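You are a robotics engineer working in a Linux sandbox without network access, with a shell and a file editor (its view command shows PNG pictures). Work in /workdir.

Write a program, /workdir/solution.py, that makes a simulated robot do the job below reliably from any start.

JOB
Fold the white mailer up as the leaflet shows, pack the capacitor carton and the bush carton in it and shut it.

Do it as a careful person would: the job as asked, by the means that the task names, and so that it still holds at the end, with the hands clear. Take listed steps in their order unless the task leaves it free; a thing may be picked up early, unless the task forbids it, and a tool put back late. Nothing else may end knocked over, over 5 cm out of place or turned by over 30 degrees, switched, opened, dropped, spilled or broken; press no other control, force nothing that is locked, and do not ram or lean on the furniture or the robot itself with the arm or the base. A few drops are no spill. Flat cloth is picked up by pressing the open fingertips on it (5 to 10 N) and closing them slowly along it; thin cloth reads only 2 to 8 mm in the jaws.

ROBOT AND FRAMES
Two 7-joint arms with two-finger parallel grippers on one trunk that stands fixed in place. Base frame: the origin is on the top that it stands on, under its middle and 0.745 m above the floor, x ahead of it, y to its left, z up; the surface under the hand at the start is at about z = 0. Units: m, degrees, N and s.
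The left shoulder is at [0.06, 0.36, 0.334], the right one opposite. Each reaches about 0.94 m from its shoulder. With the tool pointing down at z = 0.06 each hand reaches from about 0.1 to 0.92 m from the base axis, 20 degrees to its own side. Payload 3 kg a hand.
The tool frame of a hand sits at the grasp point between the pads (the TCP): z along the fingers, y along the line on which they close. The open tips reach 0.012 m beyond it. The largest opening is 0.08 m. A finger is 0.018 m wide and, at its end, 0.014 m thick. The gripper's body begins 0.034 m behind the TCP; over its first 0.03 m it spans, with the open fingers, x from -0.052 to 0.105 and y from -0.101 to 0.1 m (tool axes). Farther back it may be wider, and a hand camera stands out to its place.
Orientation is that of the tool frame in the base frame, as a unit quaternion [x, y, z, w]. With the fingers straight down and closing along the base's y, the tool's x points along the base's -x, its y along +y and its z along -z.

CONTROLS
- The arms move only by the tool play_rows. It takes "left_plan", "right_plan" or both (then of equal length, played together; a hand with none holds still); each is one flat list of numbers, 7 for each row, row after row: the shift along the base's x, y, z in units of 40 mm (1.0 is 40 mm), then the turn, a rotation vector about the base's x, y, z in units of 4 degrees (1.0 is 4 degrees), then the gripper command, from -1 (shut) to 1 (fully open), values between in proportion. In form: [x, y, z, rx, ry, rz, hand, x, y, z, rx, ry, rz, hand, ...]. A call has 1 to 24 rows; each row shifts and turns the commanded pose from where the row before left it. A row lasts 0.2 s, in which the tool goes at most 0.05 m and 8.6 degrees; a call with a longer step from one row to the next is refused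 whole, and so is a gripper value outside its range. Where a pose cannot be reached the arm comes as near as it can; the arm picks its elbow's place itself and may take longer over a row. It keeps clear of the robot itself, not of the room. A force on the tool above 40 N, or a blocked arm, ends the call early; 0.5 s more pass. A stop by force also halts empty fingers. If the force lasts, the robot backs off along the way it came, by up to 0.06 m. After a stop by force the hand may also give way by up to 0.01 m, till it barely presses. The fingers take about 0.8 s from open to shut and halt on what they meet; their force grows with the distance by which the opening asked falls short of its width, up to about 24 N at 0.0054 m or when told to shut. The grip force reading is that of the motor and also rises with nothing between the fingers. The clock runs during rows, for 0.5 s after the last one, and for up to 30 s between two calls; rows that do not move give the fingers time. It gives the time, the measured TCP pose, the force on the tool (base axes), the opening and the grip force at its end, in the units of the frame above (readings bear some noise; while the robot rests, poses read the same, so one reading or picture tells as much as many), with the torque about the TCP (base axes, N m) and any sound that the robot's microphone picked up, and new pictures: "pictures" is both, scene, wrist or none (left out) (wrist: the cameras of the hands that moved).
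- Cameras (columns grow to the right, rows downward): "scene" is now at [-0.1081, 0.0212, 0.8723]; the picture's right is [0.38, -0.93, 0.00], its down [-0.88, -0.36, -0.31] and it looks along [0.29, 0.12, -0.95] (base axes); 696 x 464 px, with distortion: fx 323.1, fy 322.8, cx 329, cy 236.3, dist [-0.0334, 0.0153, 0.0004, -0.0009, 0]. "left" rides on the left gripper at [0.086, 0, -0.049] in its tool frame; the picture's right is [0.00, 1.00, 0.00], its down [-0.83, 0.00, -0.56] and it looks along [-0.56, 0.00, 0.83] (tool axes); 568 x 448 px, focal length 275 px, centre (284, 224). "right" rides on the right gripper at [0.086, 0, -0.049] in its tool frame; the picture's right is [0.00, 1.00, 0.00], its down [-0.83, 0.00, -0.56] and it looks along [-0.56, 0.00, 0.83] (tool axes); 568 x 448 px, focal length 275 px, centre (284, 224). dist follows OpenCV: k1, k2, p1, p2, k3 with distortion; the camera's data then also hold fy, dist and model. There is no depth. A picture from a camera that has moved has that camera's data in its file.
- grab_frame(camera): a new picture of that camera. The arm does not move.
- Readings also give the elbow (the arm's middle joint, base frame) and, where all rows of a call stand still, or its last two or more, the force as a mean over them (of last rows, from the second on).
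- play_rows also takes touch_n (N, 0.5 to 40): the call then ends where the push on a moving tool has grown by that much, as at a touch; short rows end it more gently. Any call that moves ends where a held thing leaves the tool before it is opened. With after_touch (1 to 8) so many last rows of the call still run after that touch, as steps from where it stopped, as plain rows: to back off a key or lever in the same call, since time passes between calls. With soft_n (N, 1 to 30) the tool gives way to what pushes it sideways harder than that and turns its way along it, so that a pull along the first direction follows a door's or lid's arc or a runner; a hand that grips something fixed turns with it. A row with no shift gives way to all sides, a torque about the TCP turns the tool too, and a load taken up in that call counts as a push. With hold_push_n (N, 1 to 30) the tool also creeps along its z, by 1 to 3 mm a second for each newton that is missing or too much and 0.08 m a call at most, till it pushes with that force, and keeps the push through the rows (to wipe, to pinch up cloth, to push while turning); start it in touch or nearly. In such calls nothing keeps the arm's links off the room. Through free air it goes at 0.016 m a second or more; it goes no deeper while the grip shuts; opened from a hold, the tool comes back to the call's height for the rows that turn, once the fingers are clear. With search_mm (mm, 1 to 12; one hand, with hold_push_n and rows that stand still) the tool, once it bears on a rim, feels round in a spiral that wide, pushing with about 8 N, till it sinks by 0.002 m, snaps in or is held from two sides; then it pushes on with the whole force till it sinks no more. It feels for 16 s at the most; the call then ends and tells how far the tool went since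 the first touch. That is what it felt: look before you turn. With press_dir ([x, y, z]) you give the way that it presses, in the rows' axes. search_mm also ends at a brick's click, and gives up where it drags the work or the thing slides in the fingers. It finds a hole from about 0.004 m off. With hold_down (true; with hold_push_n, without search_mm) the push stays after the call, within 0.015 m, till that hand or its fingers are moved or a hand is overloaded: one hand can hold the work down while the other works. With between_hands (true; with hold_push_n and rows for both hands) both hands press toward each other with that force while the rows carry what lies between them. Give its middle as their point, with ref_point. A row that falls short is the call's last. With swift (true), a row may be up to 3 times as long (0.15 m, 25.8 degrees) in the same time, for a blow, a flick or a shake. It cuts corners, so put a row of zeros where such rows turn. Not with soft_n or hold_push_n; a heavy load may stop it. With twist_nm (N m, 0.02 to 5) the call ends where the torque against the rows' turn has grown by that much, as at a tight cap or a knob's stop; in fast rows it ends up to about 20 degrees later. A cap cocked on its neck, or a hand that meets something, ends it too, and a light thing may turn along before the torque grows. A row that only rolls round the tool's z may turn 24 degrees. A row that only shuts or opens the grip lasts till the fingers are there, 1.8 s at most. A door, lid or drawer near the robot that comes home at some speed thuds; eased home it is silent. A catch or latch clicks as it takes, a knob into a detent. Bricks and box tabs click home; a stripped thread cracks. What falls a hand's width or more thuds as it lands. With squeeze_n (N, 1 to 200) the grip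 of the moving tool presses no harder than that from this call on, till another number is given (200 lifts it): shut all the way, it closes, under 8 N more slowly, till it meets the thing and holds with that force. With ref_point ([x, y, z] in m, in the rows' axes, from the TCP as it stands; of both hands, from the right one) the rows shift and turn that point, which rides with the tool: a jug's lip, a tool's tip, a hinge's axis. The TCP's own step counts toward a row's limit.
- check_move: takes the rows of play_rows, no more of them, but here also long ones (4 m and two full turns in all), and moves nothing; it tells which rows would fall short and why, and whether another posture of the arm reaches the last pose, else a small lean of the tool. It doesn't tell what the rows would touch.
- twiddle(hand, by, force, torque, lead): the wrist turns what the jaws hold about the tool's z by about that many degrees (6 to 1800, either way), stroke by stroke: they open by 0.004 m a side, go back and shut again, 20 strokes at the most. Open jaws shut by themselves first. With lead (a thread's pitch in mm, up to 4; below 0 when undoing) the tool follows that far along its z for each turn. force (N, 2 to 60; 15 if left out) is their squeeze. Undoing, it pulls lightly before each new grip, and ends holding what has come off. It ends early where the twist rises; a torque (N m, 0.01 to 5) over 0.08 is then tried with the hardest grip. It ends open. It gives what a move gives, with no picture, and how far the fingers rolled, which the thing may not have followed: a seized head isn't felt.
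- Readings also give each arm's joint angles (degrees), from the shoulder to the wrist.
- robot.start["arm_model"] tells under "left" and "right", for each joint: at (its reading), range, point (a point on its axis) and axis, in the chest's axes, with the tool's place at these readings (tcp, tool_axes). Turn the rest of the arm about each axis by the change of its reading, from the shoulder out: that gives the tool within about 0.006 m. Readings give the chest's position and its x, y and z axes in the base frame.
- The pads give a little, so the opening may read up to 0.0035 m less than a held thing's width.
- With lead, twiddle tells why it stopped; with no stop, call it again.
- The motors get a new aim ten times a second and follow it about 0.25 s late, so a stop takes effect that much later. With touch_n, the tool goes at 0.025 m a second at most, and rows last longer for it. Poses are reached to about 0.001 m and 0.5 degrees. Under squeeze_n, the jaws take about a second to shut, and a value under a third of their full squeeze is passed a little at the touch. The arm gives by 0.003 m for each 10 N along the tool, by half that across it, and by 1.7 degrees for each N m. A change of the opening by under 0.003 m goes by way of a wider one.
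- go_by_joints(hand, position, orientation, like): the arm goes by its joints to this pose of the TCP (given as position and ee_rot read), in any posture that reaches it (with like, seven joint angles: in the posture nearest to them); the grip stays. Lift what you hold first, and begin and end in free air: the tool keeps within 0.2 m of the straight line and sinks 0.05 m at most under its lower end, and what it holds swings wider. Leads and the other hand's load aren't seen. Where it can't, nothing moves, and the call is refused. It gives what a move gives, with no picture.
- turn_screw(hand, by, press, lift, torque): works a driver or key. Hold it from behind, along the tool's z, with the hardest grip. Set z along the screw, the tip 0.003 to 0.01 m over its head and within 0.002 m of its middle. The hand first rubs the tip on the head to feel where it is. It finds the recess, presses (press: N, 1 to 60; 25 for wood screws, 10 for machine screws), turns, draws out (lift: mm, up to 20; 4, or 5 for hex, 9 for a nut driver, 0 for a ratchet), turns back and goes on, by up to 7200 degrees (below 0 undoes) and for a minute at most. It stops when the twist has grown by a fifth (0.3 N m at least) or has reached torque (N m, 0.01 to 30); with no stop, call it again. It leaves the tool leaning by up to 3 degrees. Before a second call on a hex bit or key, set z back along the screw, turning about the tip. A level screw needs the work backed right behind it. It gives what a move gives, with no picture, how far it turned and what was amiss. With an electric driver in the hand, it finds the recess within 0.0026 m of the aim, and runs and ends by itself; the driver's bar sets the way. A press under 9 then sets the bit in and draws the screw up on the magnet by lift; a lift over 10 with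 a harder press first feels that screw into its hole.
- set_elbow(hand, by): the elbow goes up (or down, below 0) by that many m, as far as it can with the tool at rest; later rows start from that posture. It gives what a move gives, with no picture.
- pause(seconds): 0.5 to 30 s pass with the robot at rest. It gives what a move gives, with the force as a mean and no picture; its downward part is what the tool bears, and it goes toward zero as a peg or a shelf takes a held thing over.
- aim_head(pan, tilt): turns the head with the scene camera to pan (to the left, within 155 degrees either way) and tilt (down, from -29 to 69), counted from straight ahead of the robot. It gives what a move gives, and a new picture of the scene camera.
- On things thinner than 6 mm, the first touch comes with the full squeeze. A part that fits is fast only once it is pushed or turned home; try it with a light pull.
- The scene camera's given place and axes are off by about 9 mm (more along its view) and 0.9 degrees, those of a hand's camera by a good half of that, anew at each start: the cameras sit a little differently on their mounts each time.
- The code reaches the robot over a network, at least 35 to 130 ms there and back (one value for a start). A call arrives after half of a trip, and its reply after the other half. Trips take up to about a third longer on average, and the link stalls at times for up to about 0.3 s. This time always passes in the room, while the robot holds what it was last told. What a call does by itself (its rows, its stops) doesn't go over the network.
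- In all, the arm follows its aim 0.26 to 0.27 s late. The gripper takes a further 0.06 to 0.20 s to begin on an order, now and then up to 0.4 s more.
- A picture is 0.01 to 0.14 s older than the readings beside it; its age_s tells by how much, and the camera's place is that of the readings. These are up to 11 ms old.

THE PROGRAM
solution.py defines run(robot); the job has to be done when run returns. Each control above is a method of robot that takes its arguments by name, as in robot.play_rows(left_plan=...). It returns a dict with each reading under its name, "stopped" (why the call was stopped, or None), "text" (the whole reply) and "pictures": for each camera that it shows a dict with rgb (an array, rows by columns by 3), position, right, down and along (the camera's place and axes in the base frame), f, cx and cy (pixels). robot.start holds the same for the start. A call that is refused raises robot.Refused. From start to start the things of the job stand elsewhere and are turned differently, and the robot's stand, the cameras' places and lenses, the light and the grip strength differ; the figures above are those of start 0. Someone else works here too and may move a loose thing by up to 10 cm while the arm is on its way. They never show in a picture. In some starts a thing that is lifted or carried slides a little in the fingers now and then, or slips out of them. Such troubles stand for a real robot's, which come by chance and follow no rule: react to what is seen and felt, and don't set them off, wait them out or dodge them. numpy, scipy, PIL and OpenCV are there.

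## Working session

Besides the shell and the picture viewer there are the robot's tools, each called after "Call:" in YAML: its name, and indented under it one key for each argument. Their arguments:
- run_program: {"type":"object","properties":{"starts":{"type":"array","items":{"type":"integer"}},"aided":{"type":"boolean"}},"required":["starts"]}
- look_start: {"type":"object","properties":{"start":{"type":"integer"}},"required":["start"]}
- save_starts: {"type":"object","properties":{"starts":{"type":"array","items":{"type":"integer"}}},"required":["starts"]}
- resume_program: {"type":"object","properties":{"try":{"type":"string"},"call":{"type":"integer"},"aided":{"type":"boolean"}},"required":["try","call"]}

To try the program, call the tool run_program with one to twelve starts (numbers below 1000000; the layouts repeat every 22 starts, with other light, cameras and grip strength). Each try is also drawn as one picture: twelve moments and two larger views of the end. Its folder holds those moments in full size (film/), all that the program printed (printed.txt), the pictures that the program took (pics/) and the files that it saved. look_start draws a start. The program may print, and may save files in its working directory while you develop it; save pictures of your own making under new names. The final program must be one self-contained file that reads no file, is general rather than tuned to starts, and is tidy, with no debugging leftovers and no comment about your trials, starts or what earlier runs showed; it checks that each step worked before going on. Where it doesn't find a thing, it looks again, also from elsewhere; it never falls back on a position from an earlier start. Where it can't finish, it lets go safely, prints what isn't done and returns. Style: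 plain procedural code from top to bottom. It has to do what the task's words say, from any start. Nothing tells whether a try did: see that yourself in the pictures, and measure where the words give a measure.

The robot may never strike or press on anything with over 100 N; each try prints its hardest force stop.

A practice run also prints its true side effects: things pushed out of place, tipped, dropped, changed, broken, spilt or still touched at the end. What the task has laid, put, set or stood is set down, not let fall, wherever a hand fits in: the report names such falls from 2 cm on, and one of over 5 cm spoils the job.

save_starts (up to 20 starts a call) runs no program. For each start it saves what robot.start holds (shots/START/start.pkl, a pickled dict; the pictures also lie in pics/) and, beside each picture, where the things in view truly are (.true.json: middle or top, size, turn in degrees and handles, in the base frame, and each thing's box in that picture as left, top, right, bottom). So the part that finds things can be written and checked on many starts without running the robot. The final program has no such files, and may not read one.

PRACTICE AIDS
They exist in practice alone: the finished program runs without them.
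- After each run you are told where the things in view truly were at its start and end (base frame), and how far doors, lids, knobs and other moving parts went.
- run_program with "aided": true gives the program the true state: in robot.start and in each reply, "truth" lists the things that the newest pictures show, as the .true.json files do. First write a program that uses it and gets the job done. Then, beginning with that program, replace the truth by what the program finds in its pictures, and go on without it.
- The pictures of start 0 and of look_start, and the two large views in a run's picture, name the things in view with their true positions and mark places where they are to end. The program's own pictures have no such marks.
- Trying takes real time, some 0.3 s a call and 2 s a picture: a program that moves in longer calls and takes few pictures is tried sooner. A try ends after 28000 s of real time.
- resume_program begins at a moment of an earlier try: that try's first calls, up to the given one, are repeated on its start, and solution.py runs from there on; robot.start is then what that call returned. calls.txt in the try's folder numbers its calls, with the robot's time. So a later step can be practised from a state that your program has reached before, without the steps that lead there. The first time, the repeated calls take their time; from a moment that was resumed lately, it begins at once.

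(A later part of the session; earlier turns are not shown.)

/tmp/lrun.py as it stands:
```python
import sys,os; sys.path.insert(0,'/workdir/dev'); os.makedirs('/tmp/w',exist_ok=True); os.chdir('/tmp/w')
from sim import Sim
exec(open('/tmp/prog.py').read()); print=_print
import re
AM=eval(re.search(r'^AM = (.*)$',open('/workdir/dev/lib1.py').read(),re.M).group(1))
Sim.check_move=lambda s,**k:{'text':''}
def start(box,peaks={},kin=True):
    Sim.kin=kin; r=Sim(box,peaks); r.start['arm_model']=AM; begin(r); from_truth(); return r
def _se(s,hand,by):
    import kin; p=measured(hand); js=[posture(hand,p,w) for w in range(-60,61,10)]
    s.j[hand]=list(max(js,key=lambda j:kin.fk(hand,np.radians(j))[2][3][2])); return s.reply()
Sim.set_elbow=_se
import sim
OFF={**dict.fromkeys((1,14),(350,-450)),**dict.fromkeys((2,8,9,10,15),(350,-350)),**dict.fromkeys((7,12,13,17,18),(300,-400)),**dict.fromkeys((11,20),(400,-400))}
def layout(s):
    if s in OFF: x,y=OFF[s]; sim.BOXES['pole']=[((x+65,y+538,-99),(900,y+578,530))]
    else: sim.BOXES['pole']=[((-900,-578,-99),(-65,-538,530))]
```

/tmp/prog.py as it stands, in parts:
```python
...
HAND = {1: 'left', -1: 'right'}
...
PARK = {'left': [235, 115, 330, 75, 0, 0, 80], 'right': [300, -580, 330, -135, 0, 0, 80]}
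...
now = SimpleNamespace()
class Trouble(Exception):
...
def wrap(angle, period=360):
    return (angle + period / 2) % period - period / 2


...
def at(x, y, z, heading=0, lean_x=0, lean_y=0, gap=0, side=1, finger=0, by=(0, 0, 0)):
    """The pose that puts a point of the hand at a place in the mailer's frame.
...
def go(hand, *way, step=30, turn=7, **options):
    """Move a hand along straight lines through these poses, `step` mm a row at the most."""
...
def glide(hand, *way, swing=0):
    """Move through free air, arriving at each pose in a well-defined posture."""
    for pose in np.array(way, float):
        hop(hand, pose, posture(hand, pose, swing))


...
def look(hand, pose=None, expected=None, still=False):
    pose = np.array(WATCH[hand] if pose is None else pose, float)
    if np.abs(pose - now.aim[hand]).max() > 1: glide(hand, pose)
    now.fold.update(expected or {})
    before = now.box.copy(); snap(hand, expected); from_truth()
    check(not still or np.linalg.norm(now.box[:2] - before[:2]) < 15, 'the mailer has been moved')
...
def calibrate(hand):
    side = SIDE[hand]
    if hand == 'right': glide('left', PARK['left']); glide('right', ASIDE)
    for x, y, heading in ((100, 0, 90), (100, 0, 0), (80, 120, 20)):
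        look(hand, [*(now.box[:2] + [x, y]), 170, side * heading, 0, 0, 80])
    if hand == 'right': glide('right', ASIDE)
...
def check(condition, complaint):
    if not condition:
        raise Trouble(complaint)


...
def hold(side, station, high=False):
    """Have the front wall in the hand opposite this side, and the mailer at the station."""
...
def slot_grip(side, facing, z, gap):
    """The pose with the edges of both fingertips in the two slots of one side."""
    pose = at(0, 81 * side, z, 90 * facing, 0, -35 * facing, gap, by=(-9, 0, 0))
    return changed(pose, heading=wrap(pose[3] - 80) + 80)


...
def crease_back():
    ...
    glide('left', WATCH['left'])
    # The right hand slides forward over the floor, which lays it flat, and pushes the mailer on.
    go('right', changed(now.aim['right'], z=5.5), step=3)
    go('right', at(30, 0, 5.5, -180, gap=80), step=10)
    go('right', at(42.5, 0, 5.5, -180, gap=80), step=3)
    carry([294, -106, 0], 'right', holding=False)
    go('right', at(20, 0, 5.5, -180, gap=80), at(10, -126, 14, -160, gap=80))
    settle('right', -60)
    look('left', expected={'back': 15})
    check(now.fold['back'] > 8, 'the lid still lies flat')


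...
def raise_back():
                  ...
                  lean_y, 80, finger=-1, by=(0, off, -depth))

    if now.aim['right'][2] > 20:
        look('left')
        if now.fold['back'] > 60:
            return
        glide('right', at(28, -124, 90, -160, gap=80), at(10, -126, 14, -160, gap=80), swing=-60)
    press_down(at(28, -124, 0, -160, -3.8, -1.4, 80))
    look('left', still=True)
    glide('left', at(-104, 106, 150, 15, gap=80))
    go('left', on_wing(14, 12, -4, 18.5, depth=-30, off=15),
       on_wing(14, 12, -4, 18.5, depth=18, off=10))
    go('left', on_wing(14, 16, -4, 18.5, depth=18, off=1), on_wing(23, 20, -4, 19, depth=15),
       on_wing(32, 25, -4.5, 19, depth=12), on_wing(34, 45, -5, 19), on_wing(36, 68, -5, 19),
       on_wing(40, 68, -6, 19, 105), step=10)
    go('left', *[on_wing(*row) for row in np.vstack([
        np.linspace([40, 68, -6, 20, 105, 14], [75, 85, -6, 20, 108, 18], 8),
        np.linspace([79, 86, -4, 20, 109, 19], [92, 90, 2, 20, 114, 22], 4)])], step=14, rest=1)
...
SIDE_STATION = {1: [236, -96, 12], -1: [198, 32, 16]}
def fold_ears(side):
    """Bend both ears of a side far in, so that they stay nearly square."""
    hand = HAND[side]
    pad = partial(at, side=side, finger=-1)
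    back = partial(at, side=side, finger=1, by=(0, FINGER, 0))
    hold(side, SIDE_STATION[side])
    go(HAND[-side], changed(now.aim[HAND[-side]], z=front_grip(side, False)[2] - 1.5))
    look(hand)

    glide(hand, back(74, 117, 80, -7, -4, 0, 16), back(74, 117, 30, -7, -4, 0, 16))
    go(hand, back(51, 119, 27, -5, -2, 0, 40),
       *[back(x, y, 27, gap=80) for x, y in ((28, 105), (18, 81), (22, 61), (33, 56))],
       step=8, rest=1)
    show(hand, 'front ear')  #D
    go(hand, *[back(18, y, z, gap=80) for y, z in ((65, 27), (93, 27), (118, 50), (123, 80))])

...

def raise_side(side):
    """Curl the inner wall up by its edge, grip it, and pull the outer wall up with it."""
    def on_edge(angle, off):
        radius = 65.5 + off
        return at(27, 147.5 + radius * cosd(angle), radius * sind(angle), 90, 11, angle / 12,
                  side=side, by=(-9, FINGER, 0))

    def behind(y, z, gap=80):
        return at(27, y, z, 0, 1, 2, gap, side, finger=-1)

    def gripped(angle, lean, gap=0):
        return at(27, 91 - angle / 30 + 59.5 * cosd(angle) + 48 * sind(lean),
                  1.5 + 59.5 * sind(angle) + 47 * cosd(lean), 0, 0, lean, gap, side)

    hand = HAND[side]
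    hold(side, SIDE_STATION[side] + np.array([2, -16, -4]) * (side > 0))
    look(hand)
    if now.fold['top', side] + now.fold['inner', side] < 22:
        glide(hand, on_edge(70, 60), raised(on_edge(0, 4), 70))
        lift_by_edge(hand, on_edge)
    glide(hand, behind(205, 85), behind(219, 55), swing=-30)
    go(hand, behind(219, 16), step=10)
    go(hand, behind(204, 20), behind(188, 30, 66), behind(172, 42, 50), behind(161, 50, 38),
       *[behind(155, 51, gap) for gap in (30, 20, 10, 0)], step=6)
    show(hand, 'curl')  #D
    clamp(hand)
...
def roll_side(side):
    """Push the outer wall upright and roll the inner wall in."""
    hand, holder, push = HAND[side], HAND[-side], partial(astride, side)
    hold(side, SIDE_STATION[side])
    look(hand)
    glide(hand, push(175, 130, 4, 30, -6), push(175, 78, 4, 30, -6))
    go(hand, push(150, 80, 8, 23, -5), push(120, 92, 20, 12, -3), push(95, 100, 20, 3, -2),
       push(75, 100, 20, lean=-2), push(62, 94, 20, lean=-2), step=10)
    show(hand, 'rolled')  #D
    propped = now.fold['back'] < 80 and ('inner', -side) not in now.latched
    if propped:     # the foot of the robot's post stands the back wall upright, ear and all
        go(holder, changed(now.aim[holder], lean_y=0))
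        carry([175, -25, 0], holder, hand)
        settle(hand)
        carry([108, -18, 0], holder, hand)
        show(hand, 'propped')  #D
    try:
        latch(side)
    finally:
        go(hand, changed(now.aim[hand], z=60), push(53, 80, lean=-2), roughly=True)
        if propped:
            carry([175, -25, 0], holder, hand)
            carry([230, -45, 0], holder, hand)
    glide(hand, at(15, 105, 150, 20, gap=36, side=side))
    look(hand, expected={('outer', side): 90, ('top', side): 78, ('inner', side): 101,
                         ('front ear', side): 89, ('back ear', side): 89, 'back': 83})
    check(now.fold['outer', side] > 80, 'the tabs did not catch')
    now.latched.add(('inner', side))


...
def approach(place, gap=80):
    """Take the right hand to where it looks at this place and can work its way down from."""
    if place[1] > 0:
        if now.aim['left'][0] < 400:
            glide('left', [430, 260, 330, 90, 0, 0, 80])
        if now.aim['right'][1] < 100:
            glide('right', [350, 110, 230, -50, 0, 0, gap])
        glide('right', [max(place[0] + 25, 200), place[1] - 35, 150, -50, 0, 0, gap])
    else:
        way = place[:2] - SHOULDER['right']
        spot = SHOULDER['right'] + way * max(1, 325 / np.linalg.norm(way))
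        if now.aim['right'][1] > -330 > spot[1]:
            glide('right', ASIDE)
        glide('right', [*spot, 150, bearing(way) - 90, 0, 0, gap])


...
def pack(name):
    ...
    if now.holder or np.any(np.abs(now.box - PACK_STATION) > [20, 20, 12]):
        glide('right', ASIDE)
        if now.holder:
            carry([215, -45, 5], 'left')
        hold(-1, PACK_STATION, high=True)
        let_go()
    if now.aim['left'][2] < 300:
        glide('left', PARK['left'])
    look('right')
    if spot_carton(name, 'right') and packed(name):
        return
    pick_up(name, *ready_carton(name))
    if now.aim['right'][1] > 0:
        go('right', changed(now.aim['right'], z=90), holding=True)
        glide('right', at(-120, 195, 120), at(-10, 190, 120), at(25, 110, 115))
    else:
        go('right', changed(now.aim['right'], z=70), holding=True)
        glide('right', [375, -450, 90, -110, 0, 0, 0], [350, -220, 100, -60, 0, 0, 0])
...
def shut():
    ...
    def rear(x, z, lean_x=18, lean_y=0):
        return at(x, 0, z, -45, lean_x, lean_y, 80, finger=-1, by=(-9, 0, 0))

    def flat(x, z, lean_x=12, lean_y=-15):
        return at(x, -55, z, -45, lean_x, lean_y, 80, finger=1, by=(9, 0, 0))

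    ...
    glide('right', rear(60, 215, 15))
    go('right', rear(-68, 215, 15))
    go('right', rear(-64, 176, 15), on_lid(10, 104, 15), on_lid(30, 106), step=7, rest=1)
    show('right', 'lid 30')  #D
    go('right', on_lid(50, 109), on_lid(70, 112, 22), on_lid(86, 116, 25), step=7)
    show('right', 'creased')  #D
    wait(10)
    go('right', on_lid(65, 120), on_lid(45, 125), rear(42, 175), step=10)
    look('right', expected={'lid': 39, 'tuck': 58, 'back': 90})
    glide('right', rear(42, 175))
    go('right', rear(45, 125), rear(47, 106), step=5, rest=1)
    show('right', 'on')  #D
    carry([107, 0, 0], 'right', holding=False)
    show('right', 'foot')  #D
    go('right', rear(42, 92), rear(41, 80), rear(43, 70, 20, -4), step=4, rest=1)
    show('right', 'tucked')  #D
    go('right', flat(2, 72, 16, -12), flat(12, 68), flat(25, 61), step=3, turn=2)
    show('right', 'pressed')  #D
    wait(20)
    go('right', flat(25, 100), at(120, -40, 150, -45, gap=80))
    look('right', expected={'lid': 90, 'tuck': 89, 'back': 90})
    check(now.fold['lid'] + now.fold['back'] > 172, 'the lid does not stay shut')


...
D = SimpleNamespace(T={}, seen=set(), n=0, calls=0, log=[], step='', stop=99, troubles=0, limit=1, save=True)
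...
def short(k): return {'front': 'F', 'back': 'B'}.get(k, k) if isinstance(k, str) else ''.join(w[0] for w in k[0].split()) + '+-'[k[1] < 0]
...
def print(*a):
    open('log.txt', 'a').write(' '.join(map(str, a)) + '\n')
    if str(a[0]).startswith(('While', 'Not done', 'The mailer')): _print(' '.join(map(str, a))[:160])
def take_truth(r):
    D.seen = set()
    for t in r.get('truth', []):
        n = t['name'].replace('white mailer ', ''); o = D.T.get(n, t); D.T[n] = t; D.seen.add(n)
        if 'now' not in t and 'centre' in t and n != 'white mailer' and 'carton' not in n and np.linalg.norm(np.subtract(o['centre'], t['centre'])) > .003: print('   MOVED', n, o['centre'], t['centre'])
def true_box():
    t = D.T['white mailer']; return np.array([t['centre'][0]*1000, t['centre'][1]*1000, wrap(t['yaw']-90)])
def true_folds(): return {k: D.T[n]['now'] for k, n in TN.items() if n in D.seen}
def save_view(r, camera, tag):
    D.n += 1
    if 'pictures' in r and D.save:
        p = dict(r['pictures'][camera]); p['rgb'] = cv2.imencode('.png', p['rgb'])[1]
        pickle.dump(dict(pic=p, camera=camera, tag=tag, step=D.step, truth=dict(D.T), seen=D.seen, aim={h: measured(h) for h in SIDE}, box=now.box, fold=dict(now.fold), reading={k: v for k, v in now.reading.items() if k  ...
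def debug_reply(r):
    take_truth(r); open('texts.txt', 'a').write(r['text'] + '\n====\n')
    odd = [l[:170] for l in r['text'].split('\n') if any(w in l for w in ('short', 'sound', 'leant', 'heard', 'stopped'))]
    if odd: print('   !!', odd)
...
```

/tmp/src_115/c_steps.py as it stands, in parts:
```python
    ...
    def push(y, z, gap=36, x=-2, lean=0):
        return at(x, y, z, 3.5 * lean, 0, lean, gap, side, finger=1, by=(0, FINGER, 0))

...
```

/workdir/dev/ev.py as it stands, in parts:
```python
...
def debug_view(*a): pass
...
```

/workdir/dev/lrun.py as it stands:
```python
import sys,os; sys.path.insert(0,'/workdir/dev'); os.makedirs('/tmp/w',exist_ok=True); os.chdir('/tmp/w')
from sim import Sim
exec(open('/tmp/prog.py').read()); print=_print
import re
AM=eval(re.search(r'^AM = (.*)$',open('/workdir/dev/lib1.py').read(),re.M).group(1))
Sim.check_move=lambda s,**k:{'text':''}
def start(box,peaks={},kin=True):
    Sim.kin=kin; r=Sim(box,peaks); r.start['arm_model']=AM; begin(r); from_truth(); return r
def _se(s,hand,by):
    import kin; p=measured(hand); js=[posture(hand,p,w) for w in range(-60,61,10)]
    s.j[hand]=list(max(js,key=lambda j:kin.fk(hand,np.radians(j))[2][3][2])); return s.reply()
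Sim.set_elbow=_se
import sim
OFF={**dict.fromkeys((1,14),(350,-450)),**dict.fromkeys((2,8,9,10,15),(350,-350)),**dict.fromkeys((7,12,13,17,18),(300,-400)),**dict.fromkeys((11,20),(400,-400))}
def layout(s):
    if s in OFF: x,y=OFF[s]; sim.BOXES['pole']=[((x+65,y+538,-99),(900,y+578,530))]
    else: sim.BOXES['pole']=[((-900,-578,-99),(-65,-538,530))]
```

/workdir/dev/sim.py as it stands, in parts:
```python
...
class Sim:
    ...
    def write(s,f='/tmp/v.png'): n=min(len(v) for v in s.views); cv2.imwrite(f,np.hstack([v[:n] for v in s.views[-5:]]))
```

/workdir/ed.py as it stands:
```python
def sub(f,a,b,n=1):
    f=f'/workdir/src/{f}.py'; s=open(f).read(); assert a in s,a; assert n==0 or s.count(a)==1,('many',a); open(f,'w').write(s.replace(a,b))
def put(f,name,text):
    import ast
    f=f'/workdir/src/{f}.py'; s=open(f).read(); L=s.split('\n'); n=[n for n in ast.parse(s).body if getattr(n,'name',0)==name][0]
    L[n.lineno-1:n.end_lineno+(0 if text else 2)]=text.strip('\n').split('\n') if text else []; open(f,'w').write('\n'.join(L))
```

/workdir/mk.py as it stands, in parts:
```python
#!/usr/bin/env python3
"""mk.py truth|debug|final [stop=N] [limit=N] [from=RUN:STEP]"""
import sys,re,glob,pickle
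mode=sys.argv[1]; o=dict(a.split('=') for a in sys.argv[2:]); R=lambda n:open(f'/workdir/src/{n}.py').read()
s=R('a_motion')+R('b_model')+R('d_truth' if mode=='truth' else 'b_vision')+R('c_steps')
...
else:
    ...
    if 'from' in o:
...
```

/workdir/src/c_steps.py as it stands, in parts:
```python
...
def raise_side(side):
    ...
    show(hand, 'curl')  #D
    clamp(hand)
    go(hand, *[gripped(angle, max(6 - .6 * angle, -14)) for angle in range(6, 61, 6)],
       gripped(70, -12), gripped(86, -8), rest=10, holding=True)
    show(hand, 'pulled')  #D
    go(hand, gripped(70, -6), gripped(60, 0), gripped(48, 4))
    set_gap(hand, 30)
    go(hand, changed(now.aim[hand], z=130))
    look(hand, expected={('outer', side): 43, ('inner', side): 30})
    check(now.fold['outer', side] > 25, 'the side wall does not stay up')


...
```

```bash
cd /workdir && cat > /tmp/p.py <<'E'
from ed import *
S=lambda a,b,n=1: sub('c_steps',a,b,n)
S("""    look('left', expected={'back': 15})
    check(now.fold['back'] > 8,""","""    look('left', expected={'back': 7})
    check(now.fold['back'] > 3,""")
S("""    look('left', still=True)
    glide('left', at(-104""","""    look('left', expected={'back': 13}, still=True)
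    glide('left', at(-104""")
S("at(0, 81 * side, z,","at(0, 81 * side - 1.5 * facing, z,")
S("def raise_side(side):",'''def look_at_side(side, expected=None):
    look(HAND[side], at(15, 120, 150, 20, gap=80, side=side), expected)


def raise_side(side):''')
S("""* (side > 0))
    look(hand)
""","""* (side > 0))
    look_at_side(side)
""")
S("    look(hand, expected={('outer', side): 43, ('inner', side): 30})\n","    look_at_side(side, {('outer', side): 43, ('inner', side): 30})\n")
S("""    hold(side, SIDE_STATION[side])
    look(hand)
    glide(hand, push(175""","""    hold(side, SIDE_STATION[side])
    look_at_side(side)
    glide(hand, push(175""")
S("""    look(hand, expected={('outer', side): 90, ('top', side): 78, ('inner', side): 101,
                         ('front ear', side): 89, ('back ear', side): 89, 'back': 83})
    check(now.fold['outer', side] > 80, 'the tabs did not catch')
    now.latched.add(('inner', side))
""","""    wall = {('outer', side): 90, ('top', side): 82, ('inner', side): 98,
            ('front ear', side): 89, ('back ear', side): 89}
    now.fold.update(wall)
    look(hand, expected={('outer', side): 90, 'back': 83})
    check(now.fold['outer', side] > 75, 'the tabs did not catch')
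    now.fold.update(wall)
    now.latched.update(wall)
""")
S("""        if now.aim['right'][1] > -330 > spot[1]:
""","""        if now.aim['right'][1] > 100:
            glide('right', [350, 110, 230, -50, 0, 0, gap])
        if now.aim['right'][1] > -330 > spot[1]:
""")
S("""    look('right')
    glide('right', rear(60, 215, 15))""","""    look_at_lid()
    glide('right', rear(60, 215, 15))""")
S("    look('right', expected={'lid': 39, 'tuck': 58, 'back': 90})\n","    look_at_lid({'lid': 39})\n")
S("""    go('right', flat(25, 100), at(120, -40, 150, -45, gap=80))
    look('right', expected={'lid': 90, 'tuck': 89, 'back': 90})
""","""    go('right', flat(25, 100), at(120, -40, 150, -45, 10, gap=80))
    now.fold.update(tuck=89, back=89)
    look_at_lid({'lid': 90})
""")
S("""    glide('left', PARK['left'])
    hold(1, [170, 0, 0], high=True)""","""    def look_at_lid(expected=None):
        look('right', at(120, -70, 160, -35, gap=80), expected)

    glide('left', PARK['left'])
    hold(1, [170, 0, 0], high=True)""")
s=open('src/e_debug.py').read()
s=s.replace("def debug_reply(r):",'''def debug_view(r, camera):
    take_truth(r); f = __import__('sys')._getframe(2); save_view(r, camera, f.f_locals.get('worked_on') or f.f_locals.get('name'))
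def debug_fit(view, best, worked_on):
    if 'white mailer' not in D.T: return print(f'  v{D.n}{view.camera[0]} m{best.share:.2f}', best.state[:3], *[f'{short(k)}={a:.0f}' for k, a in zip(NAMES, best.state[3:]) if k in worked_on])
    e = best.state[:3] - true_box(); e[2] = wrap(e[2]); f = true_folds(); p = np.abs(wrap(now.box - true_box())).max()
    print(f'  v{D.n}{view.camera[0]} m{best.share:.2f} e{e} p{p:.0f}'.replace('  ', ' '), *[f'{short(k)}={a:.0f}/{f.get(k, -1):.0f}' for k, a in zip(NAMES, best.state[3:]) if k in worked_on or abs(a - f.get(k, a)) > 8], *[f"tilt{D.T['white mailer']['tilt']}"] * (D.T['white mailer']['tilt'] > 1))
def debug_carton(name, view, size, score, place):
    t = D.T.get(name); e = None
    if t and place is not None: e = place - [t['centre'][0]*1000, t['centre'][1]*1000, t['yaw']]; e[2] = wrap(e[2], 180); e = np.round(e)
    print(f' v{D.n} {name[:4]} {score:.2f} h{size[2]}', None if place is None else np.round(place), 'e', e)
def debug_reply(r):''')
open('src/e_debug.py','w').write(s)
E
PYTHONPATH=. python3 /tmp/p.py; ./mk.py truth out=/tmp/prog.py; cat /tmp/k.py | head -50
```

```text
exec(open('/tmp/lrun.py').read())
import kin,linecache
def setup(box=(192,-112,0)):
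    global r,check,from_truth,spot_carton
    r=start(box); check=lambda *a:0; from_truth=lambda:0; spot_carton=lambda *a:True; now.box=np.array(box,float)
    now.cartons={'capacitor carton':SimpleNamespace(place=np.array([330,-560,-40.]),size=(62,40,18)),'bush carton':SimpleNamespace(place=np.array([290,-610,20.]),size=(55,36,17))}
    park(); glide('right',ALOFT); W.clear()
SRC=open('/tmp/prog.py').read().split('\n'); L0=[i for i,l in enumerate(SRC) if 'PANELS = make' in l][0]; LC=[i for i,l in enumerate(SRC) if 'holding and letting go' in l][0]-2; W={}
def gaps(s):
    f=sys._getframe()
    while f and not(f.f_code.co_filename=='<string>' and f.f_lineno>L0 and f.f_code.co_name not in('look','press_down')): f=f.f_back
    if not f: return
    w=W.setdefault((f.f_code.co_name,f.f_lineno),{})
    G={t:[s.m.geom(f'{t}.{k}').id for k in ('body','block','cam','wrist','bulge','fin+','fin-')] for t in 'LR'}
    d,a,b=min((sim.mujoco.mj_geomDistance(s.m,s.d,a,b,.04,None) or 1,a,b) for a in G['L'] for b in G['R']); o={'gap:'+s.m.geom(a).name[2:5]+'/'+s.m.geom(b).name[2:5]:d*1000}
    for h in SIDE:
        t=h[0].upper(); o.update({t+k:v for k,v in sim.clear(h,s.j[h]).items()}); o[t+'j3']=-abs(s.j[h][2]); o[t+'dev']=-s.dev.get(h,0); o[t+'j4']=(174-s.j[h][3])*10; o[t+'table']=sim.spheres(h,s.j[h])[28:-17,2].min()+10
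    for k,v in o.items():
        if v<min(w.get(k,99),LIM.get(k[1:],15)): w[k]=v
    w['J']={h:np.round(s.j[h]).astype(int).tolist() for h in SIDE}
LIM={'j3':-91,'dev':-14,'pole':16,'leaf':0,'post':2,'shirt':-1,'j4':3,'ap:bod/blo':8,'ap:blo/bod':6,'ap:bod/bod':8,'ap:bod/wri':8,'ap:wri/bod':8}
Sim.gaps=gaps; show=lambda *a:0
def report():
    seen=set()
    for (n,l),w in W.items():
        t=' '.join(f'{k}={v:.0f}' for k,v in w.items() if k!='J')
        if t and t not in seen: print('  ',n,l-LC,SRC[l-1].strip()[:38],'|',t,w['J']['right' if 'Rj' in t or 'Rdev' in t else 'left'][:6])
        seen.add(t)
    W.clear()
def worst():
    o={}
    for w in W.values():
        for k,v in w.items():
            if k!='J': o[k]=min(o.get(k,99),round(v))
    W.clear(); return o
def variant(fn,*pairs):
    src=re.search(r'def %s\(.*?\n\n\n'%fn,open('/tmp/prog.py').read(),re.S); n=open('/tmp/prog.py').read()[:src.start()].count('\n'); src=src.group(0)
    for a,b in pairs: assert a in src,a; src=src.replace(a,b)
    exec('\n'*n+src,globals())
if len(sys.argv)>2:
    setup()
    for n,(t,f,*a) in list(enumerate(STEPS))[2:int(sys.argv[2])]:
        f(*a)
        if n>=int(sys.argv[1]): print(n,t); report()
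        W.clear()
```

```bash
cd /workdir && time python3 /tmp/k.py 8 20 2>&1 | cut -c1-170 | tail -60
```

```text
8 folding the left ears
   fold_ears 347 glide(hand, back(74, 117, 80, -7, -4,  | Lpole=14 [70, 15, -14, 159, -2, 5]
9 raising the left wall
10 rolling the left wall in
11 folding the right ears
   hold 44 glide(hand, grip(50, 130) + np.r_[spin | Ldev=-18 [4, 14, 46, 155, -14, 14]
   hold 49 carry(station, hand) | Lpole=14 [28, 13, 16, 171, -23, -6]
12 raising the right wall
13 rolling the right wall in
14 packing the capacitor carton
   pick_up 547 go('right', carton_grip(before, headin | Rleaf=-16 [54, -47, 0, 158, 0, 69]
   pick_up 552 go('right', carton_grip(place, heading | Rleaf=-36 [54, -47, 0, 158, 0, 69]
   pick_up 553 go('right', carton_grip(place, heading | Rleaf=-46 [54, -47, 0, 158, 0, 69]
   pick_up 558 go('right', carton_grip(place, heading | Rleaf=-34 [54, -47, 0, 158, 0, 69]
   pack 636 glide('right', [375, -450, 90, -110, 0 | Rleaf=-55 [54, -47, 0, 158, 0, 69]
15 packing the bush carton
   pack 636 glide('right', [375, -450, 90, -110, 0 | Rleaf=-55 [54, -47, 0, 158, 0, 69]
16 folding the right wing
17 folding the left wing
   hold 44 glide(hand, grip(50, 130) + np.r_[spin | gap:blo/bul=14 [58, -24, 0, 158, 0, 46]
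   fold_wing 664 go(hand, outer(-52, 116, 118, 88, 16,  | gap:bod/blo=7 [114, 5, -53, 151, 48, 39]
18 folding the tuck flap
19 shutting the lid
   shut 739 go('right', rear(-64, 176, 15), on_lid | Rpost=1 [54, -47, 0, 158, 0, 69]
real	0m14.989s
user	0m15.079s
sys	0m0.086s
```

```bash
cd /workdir && cat /tmp/f.py | cut -c1-220 | tail -22; ./mk.py debug limit=5 && python3 -c "import solution"
```

```text
exec(open('/tmp/lrun.py').read())
import pickle
a,b=int(sys.argv[1]),int(sys.argv[2])
r=start((192,-112,0),kin=False)
if a==5: park(); glide('right',ASIDE); r.contacts()
else: r.load(f'L{a}'); now.__dict__.update(pickle.load(open(f'/tmp/N{a}.pk','rb'))); now.reading=r.reply()
def check(c,t):
    if not c: print('   CHECK FAILS:',t)
for n in range(a,b):
    t,f,*x=STEPS[n]
    if f is pack: continue
    print(n,t); f(*x); print('      ',r.contacts(),{short(k):round(v) for k,v in now.fold.items() if abs(v)>2})
    r.save(f'L{n+1}'); pickle.dump({k:v for k,v in now.__dict__.items() if k not in('robot','reading')},open(f'/tmp/N{n+1}.pk','wb'))
```

```bash
cd /workdir && ls /tmp/N1*.pk | tr '\n' ' '; time python3 /tmp/f.py 18 20 2>&1 | sed 's/ J [-0-9,]*//' | cut -c1-200 | tail -22
```

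```text
/tmp/N10.pk /tmp/N11.pk Traceback (most recent call last):
  File "/tmp/f.py", line 6, in <module>
    else: r.load(f'L{a}'); now.__dict__.update(pickle.load(open(f'/tmp/N{a}.pk','rb'))); now.reading=r.reply()
          ~~~~~~^^^^^^^^^
  File "/workdir/dev/sim.py", line 60, in load
    def load(s,f): s.d.qpos[:],s.peak,s.c,s.j=pickle.load(open(f'/tmp/{f}.pk','rb')); s.crease(); mujoco.mj_forward(s.m,s.d); s.start=s.reply(); return s
                                                          ~~~~^^^^^^^^^^^^^^^^^^^^^
FileNotFoundError: [Errno 2] No such file or directory: '/tmp/L18.pk'
real	0m0.500s
user	0m0.653s
sys	0m0.053s
```

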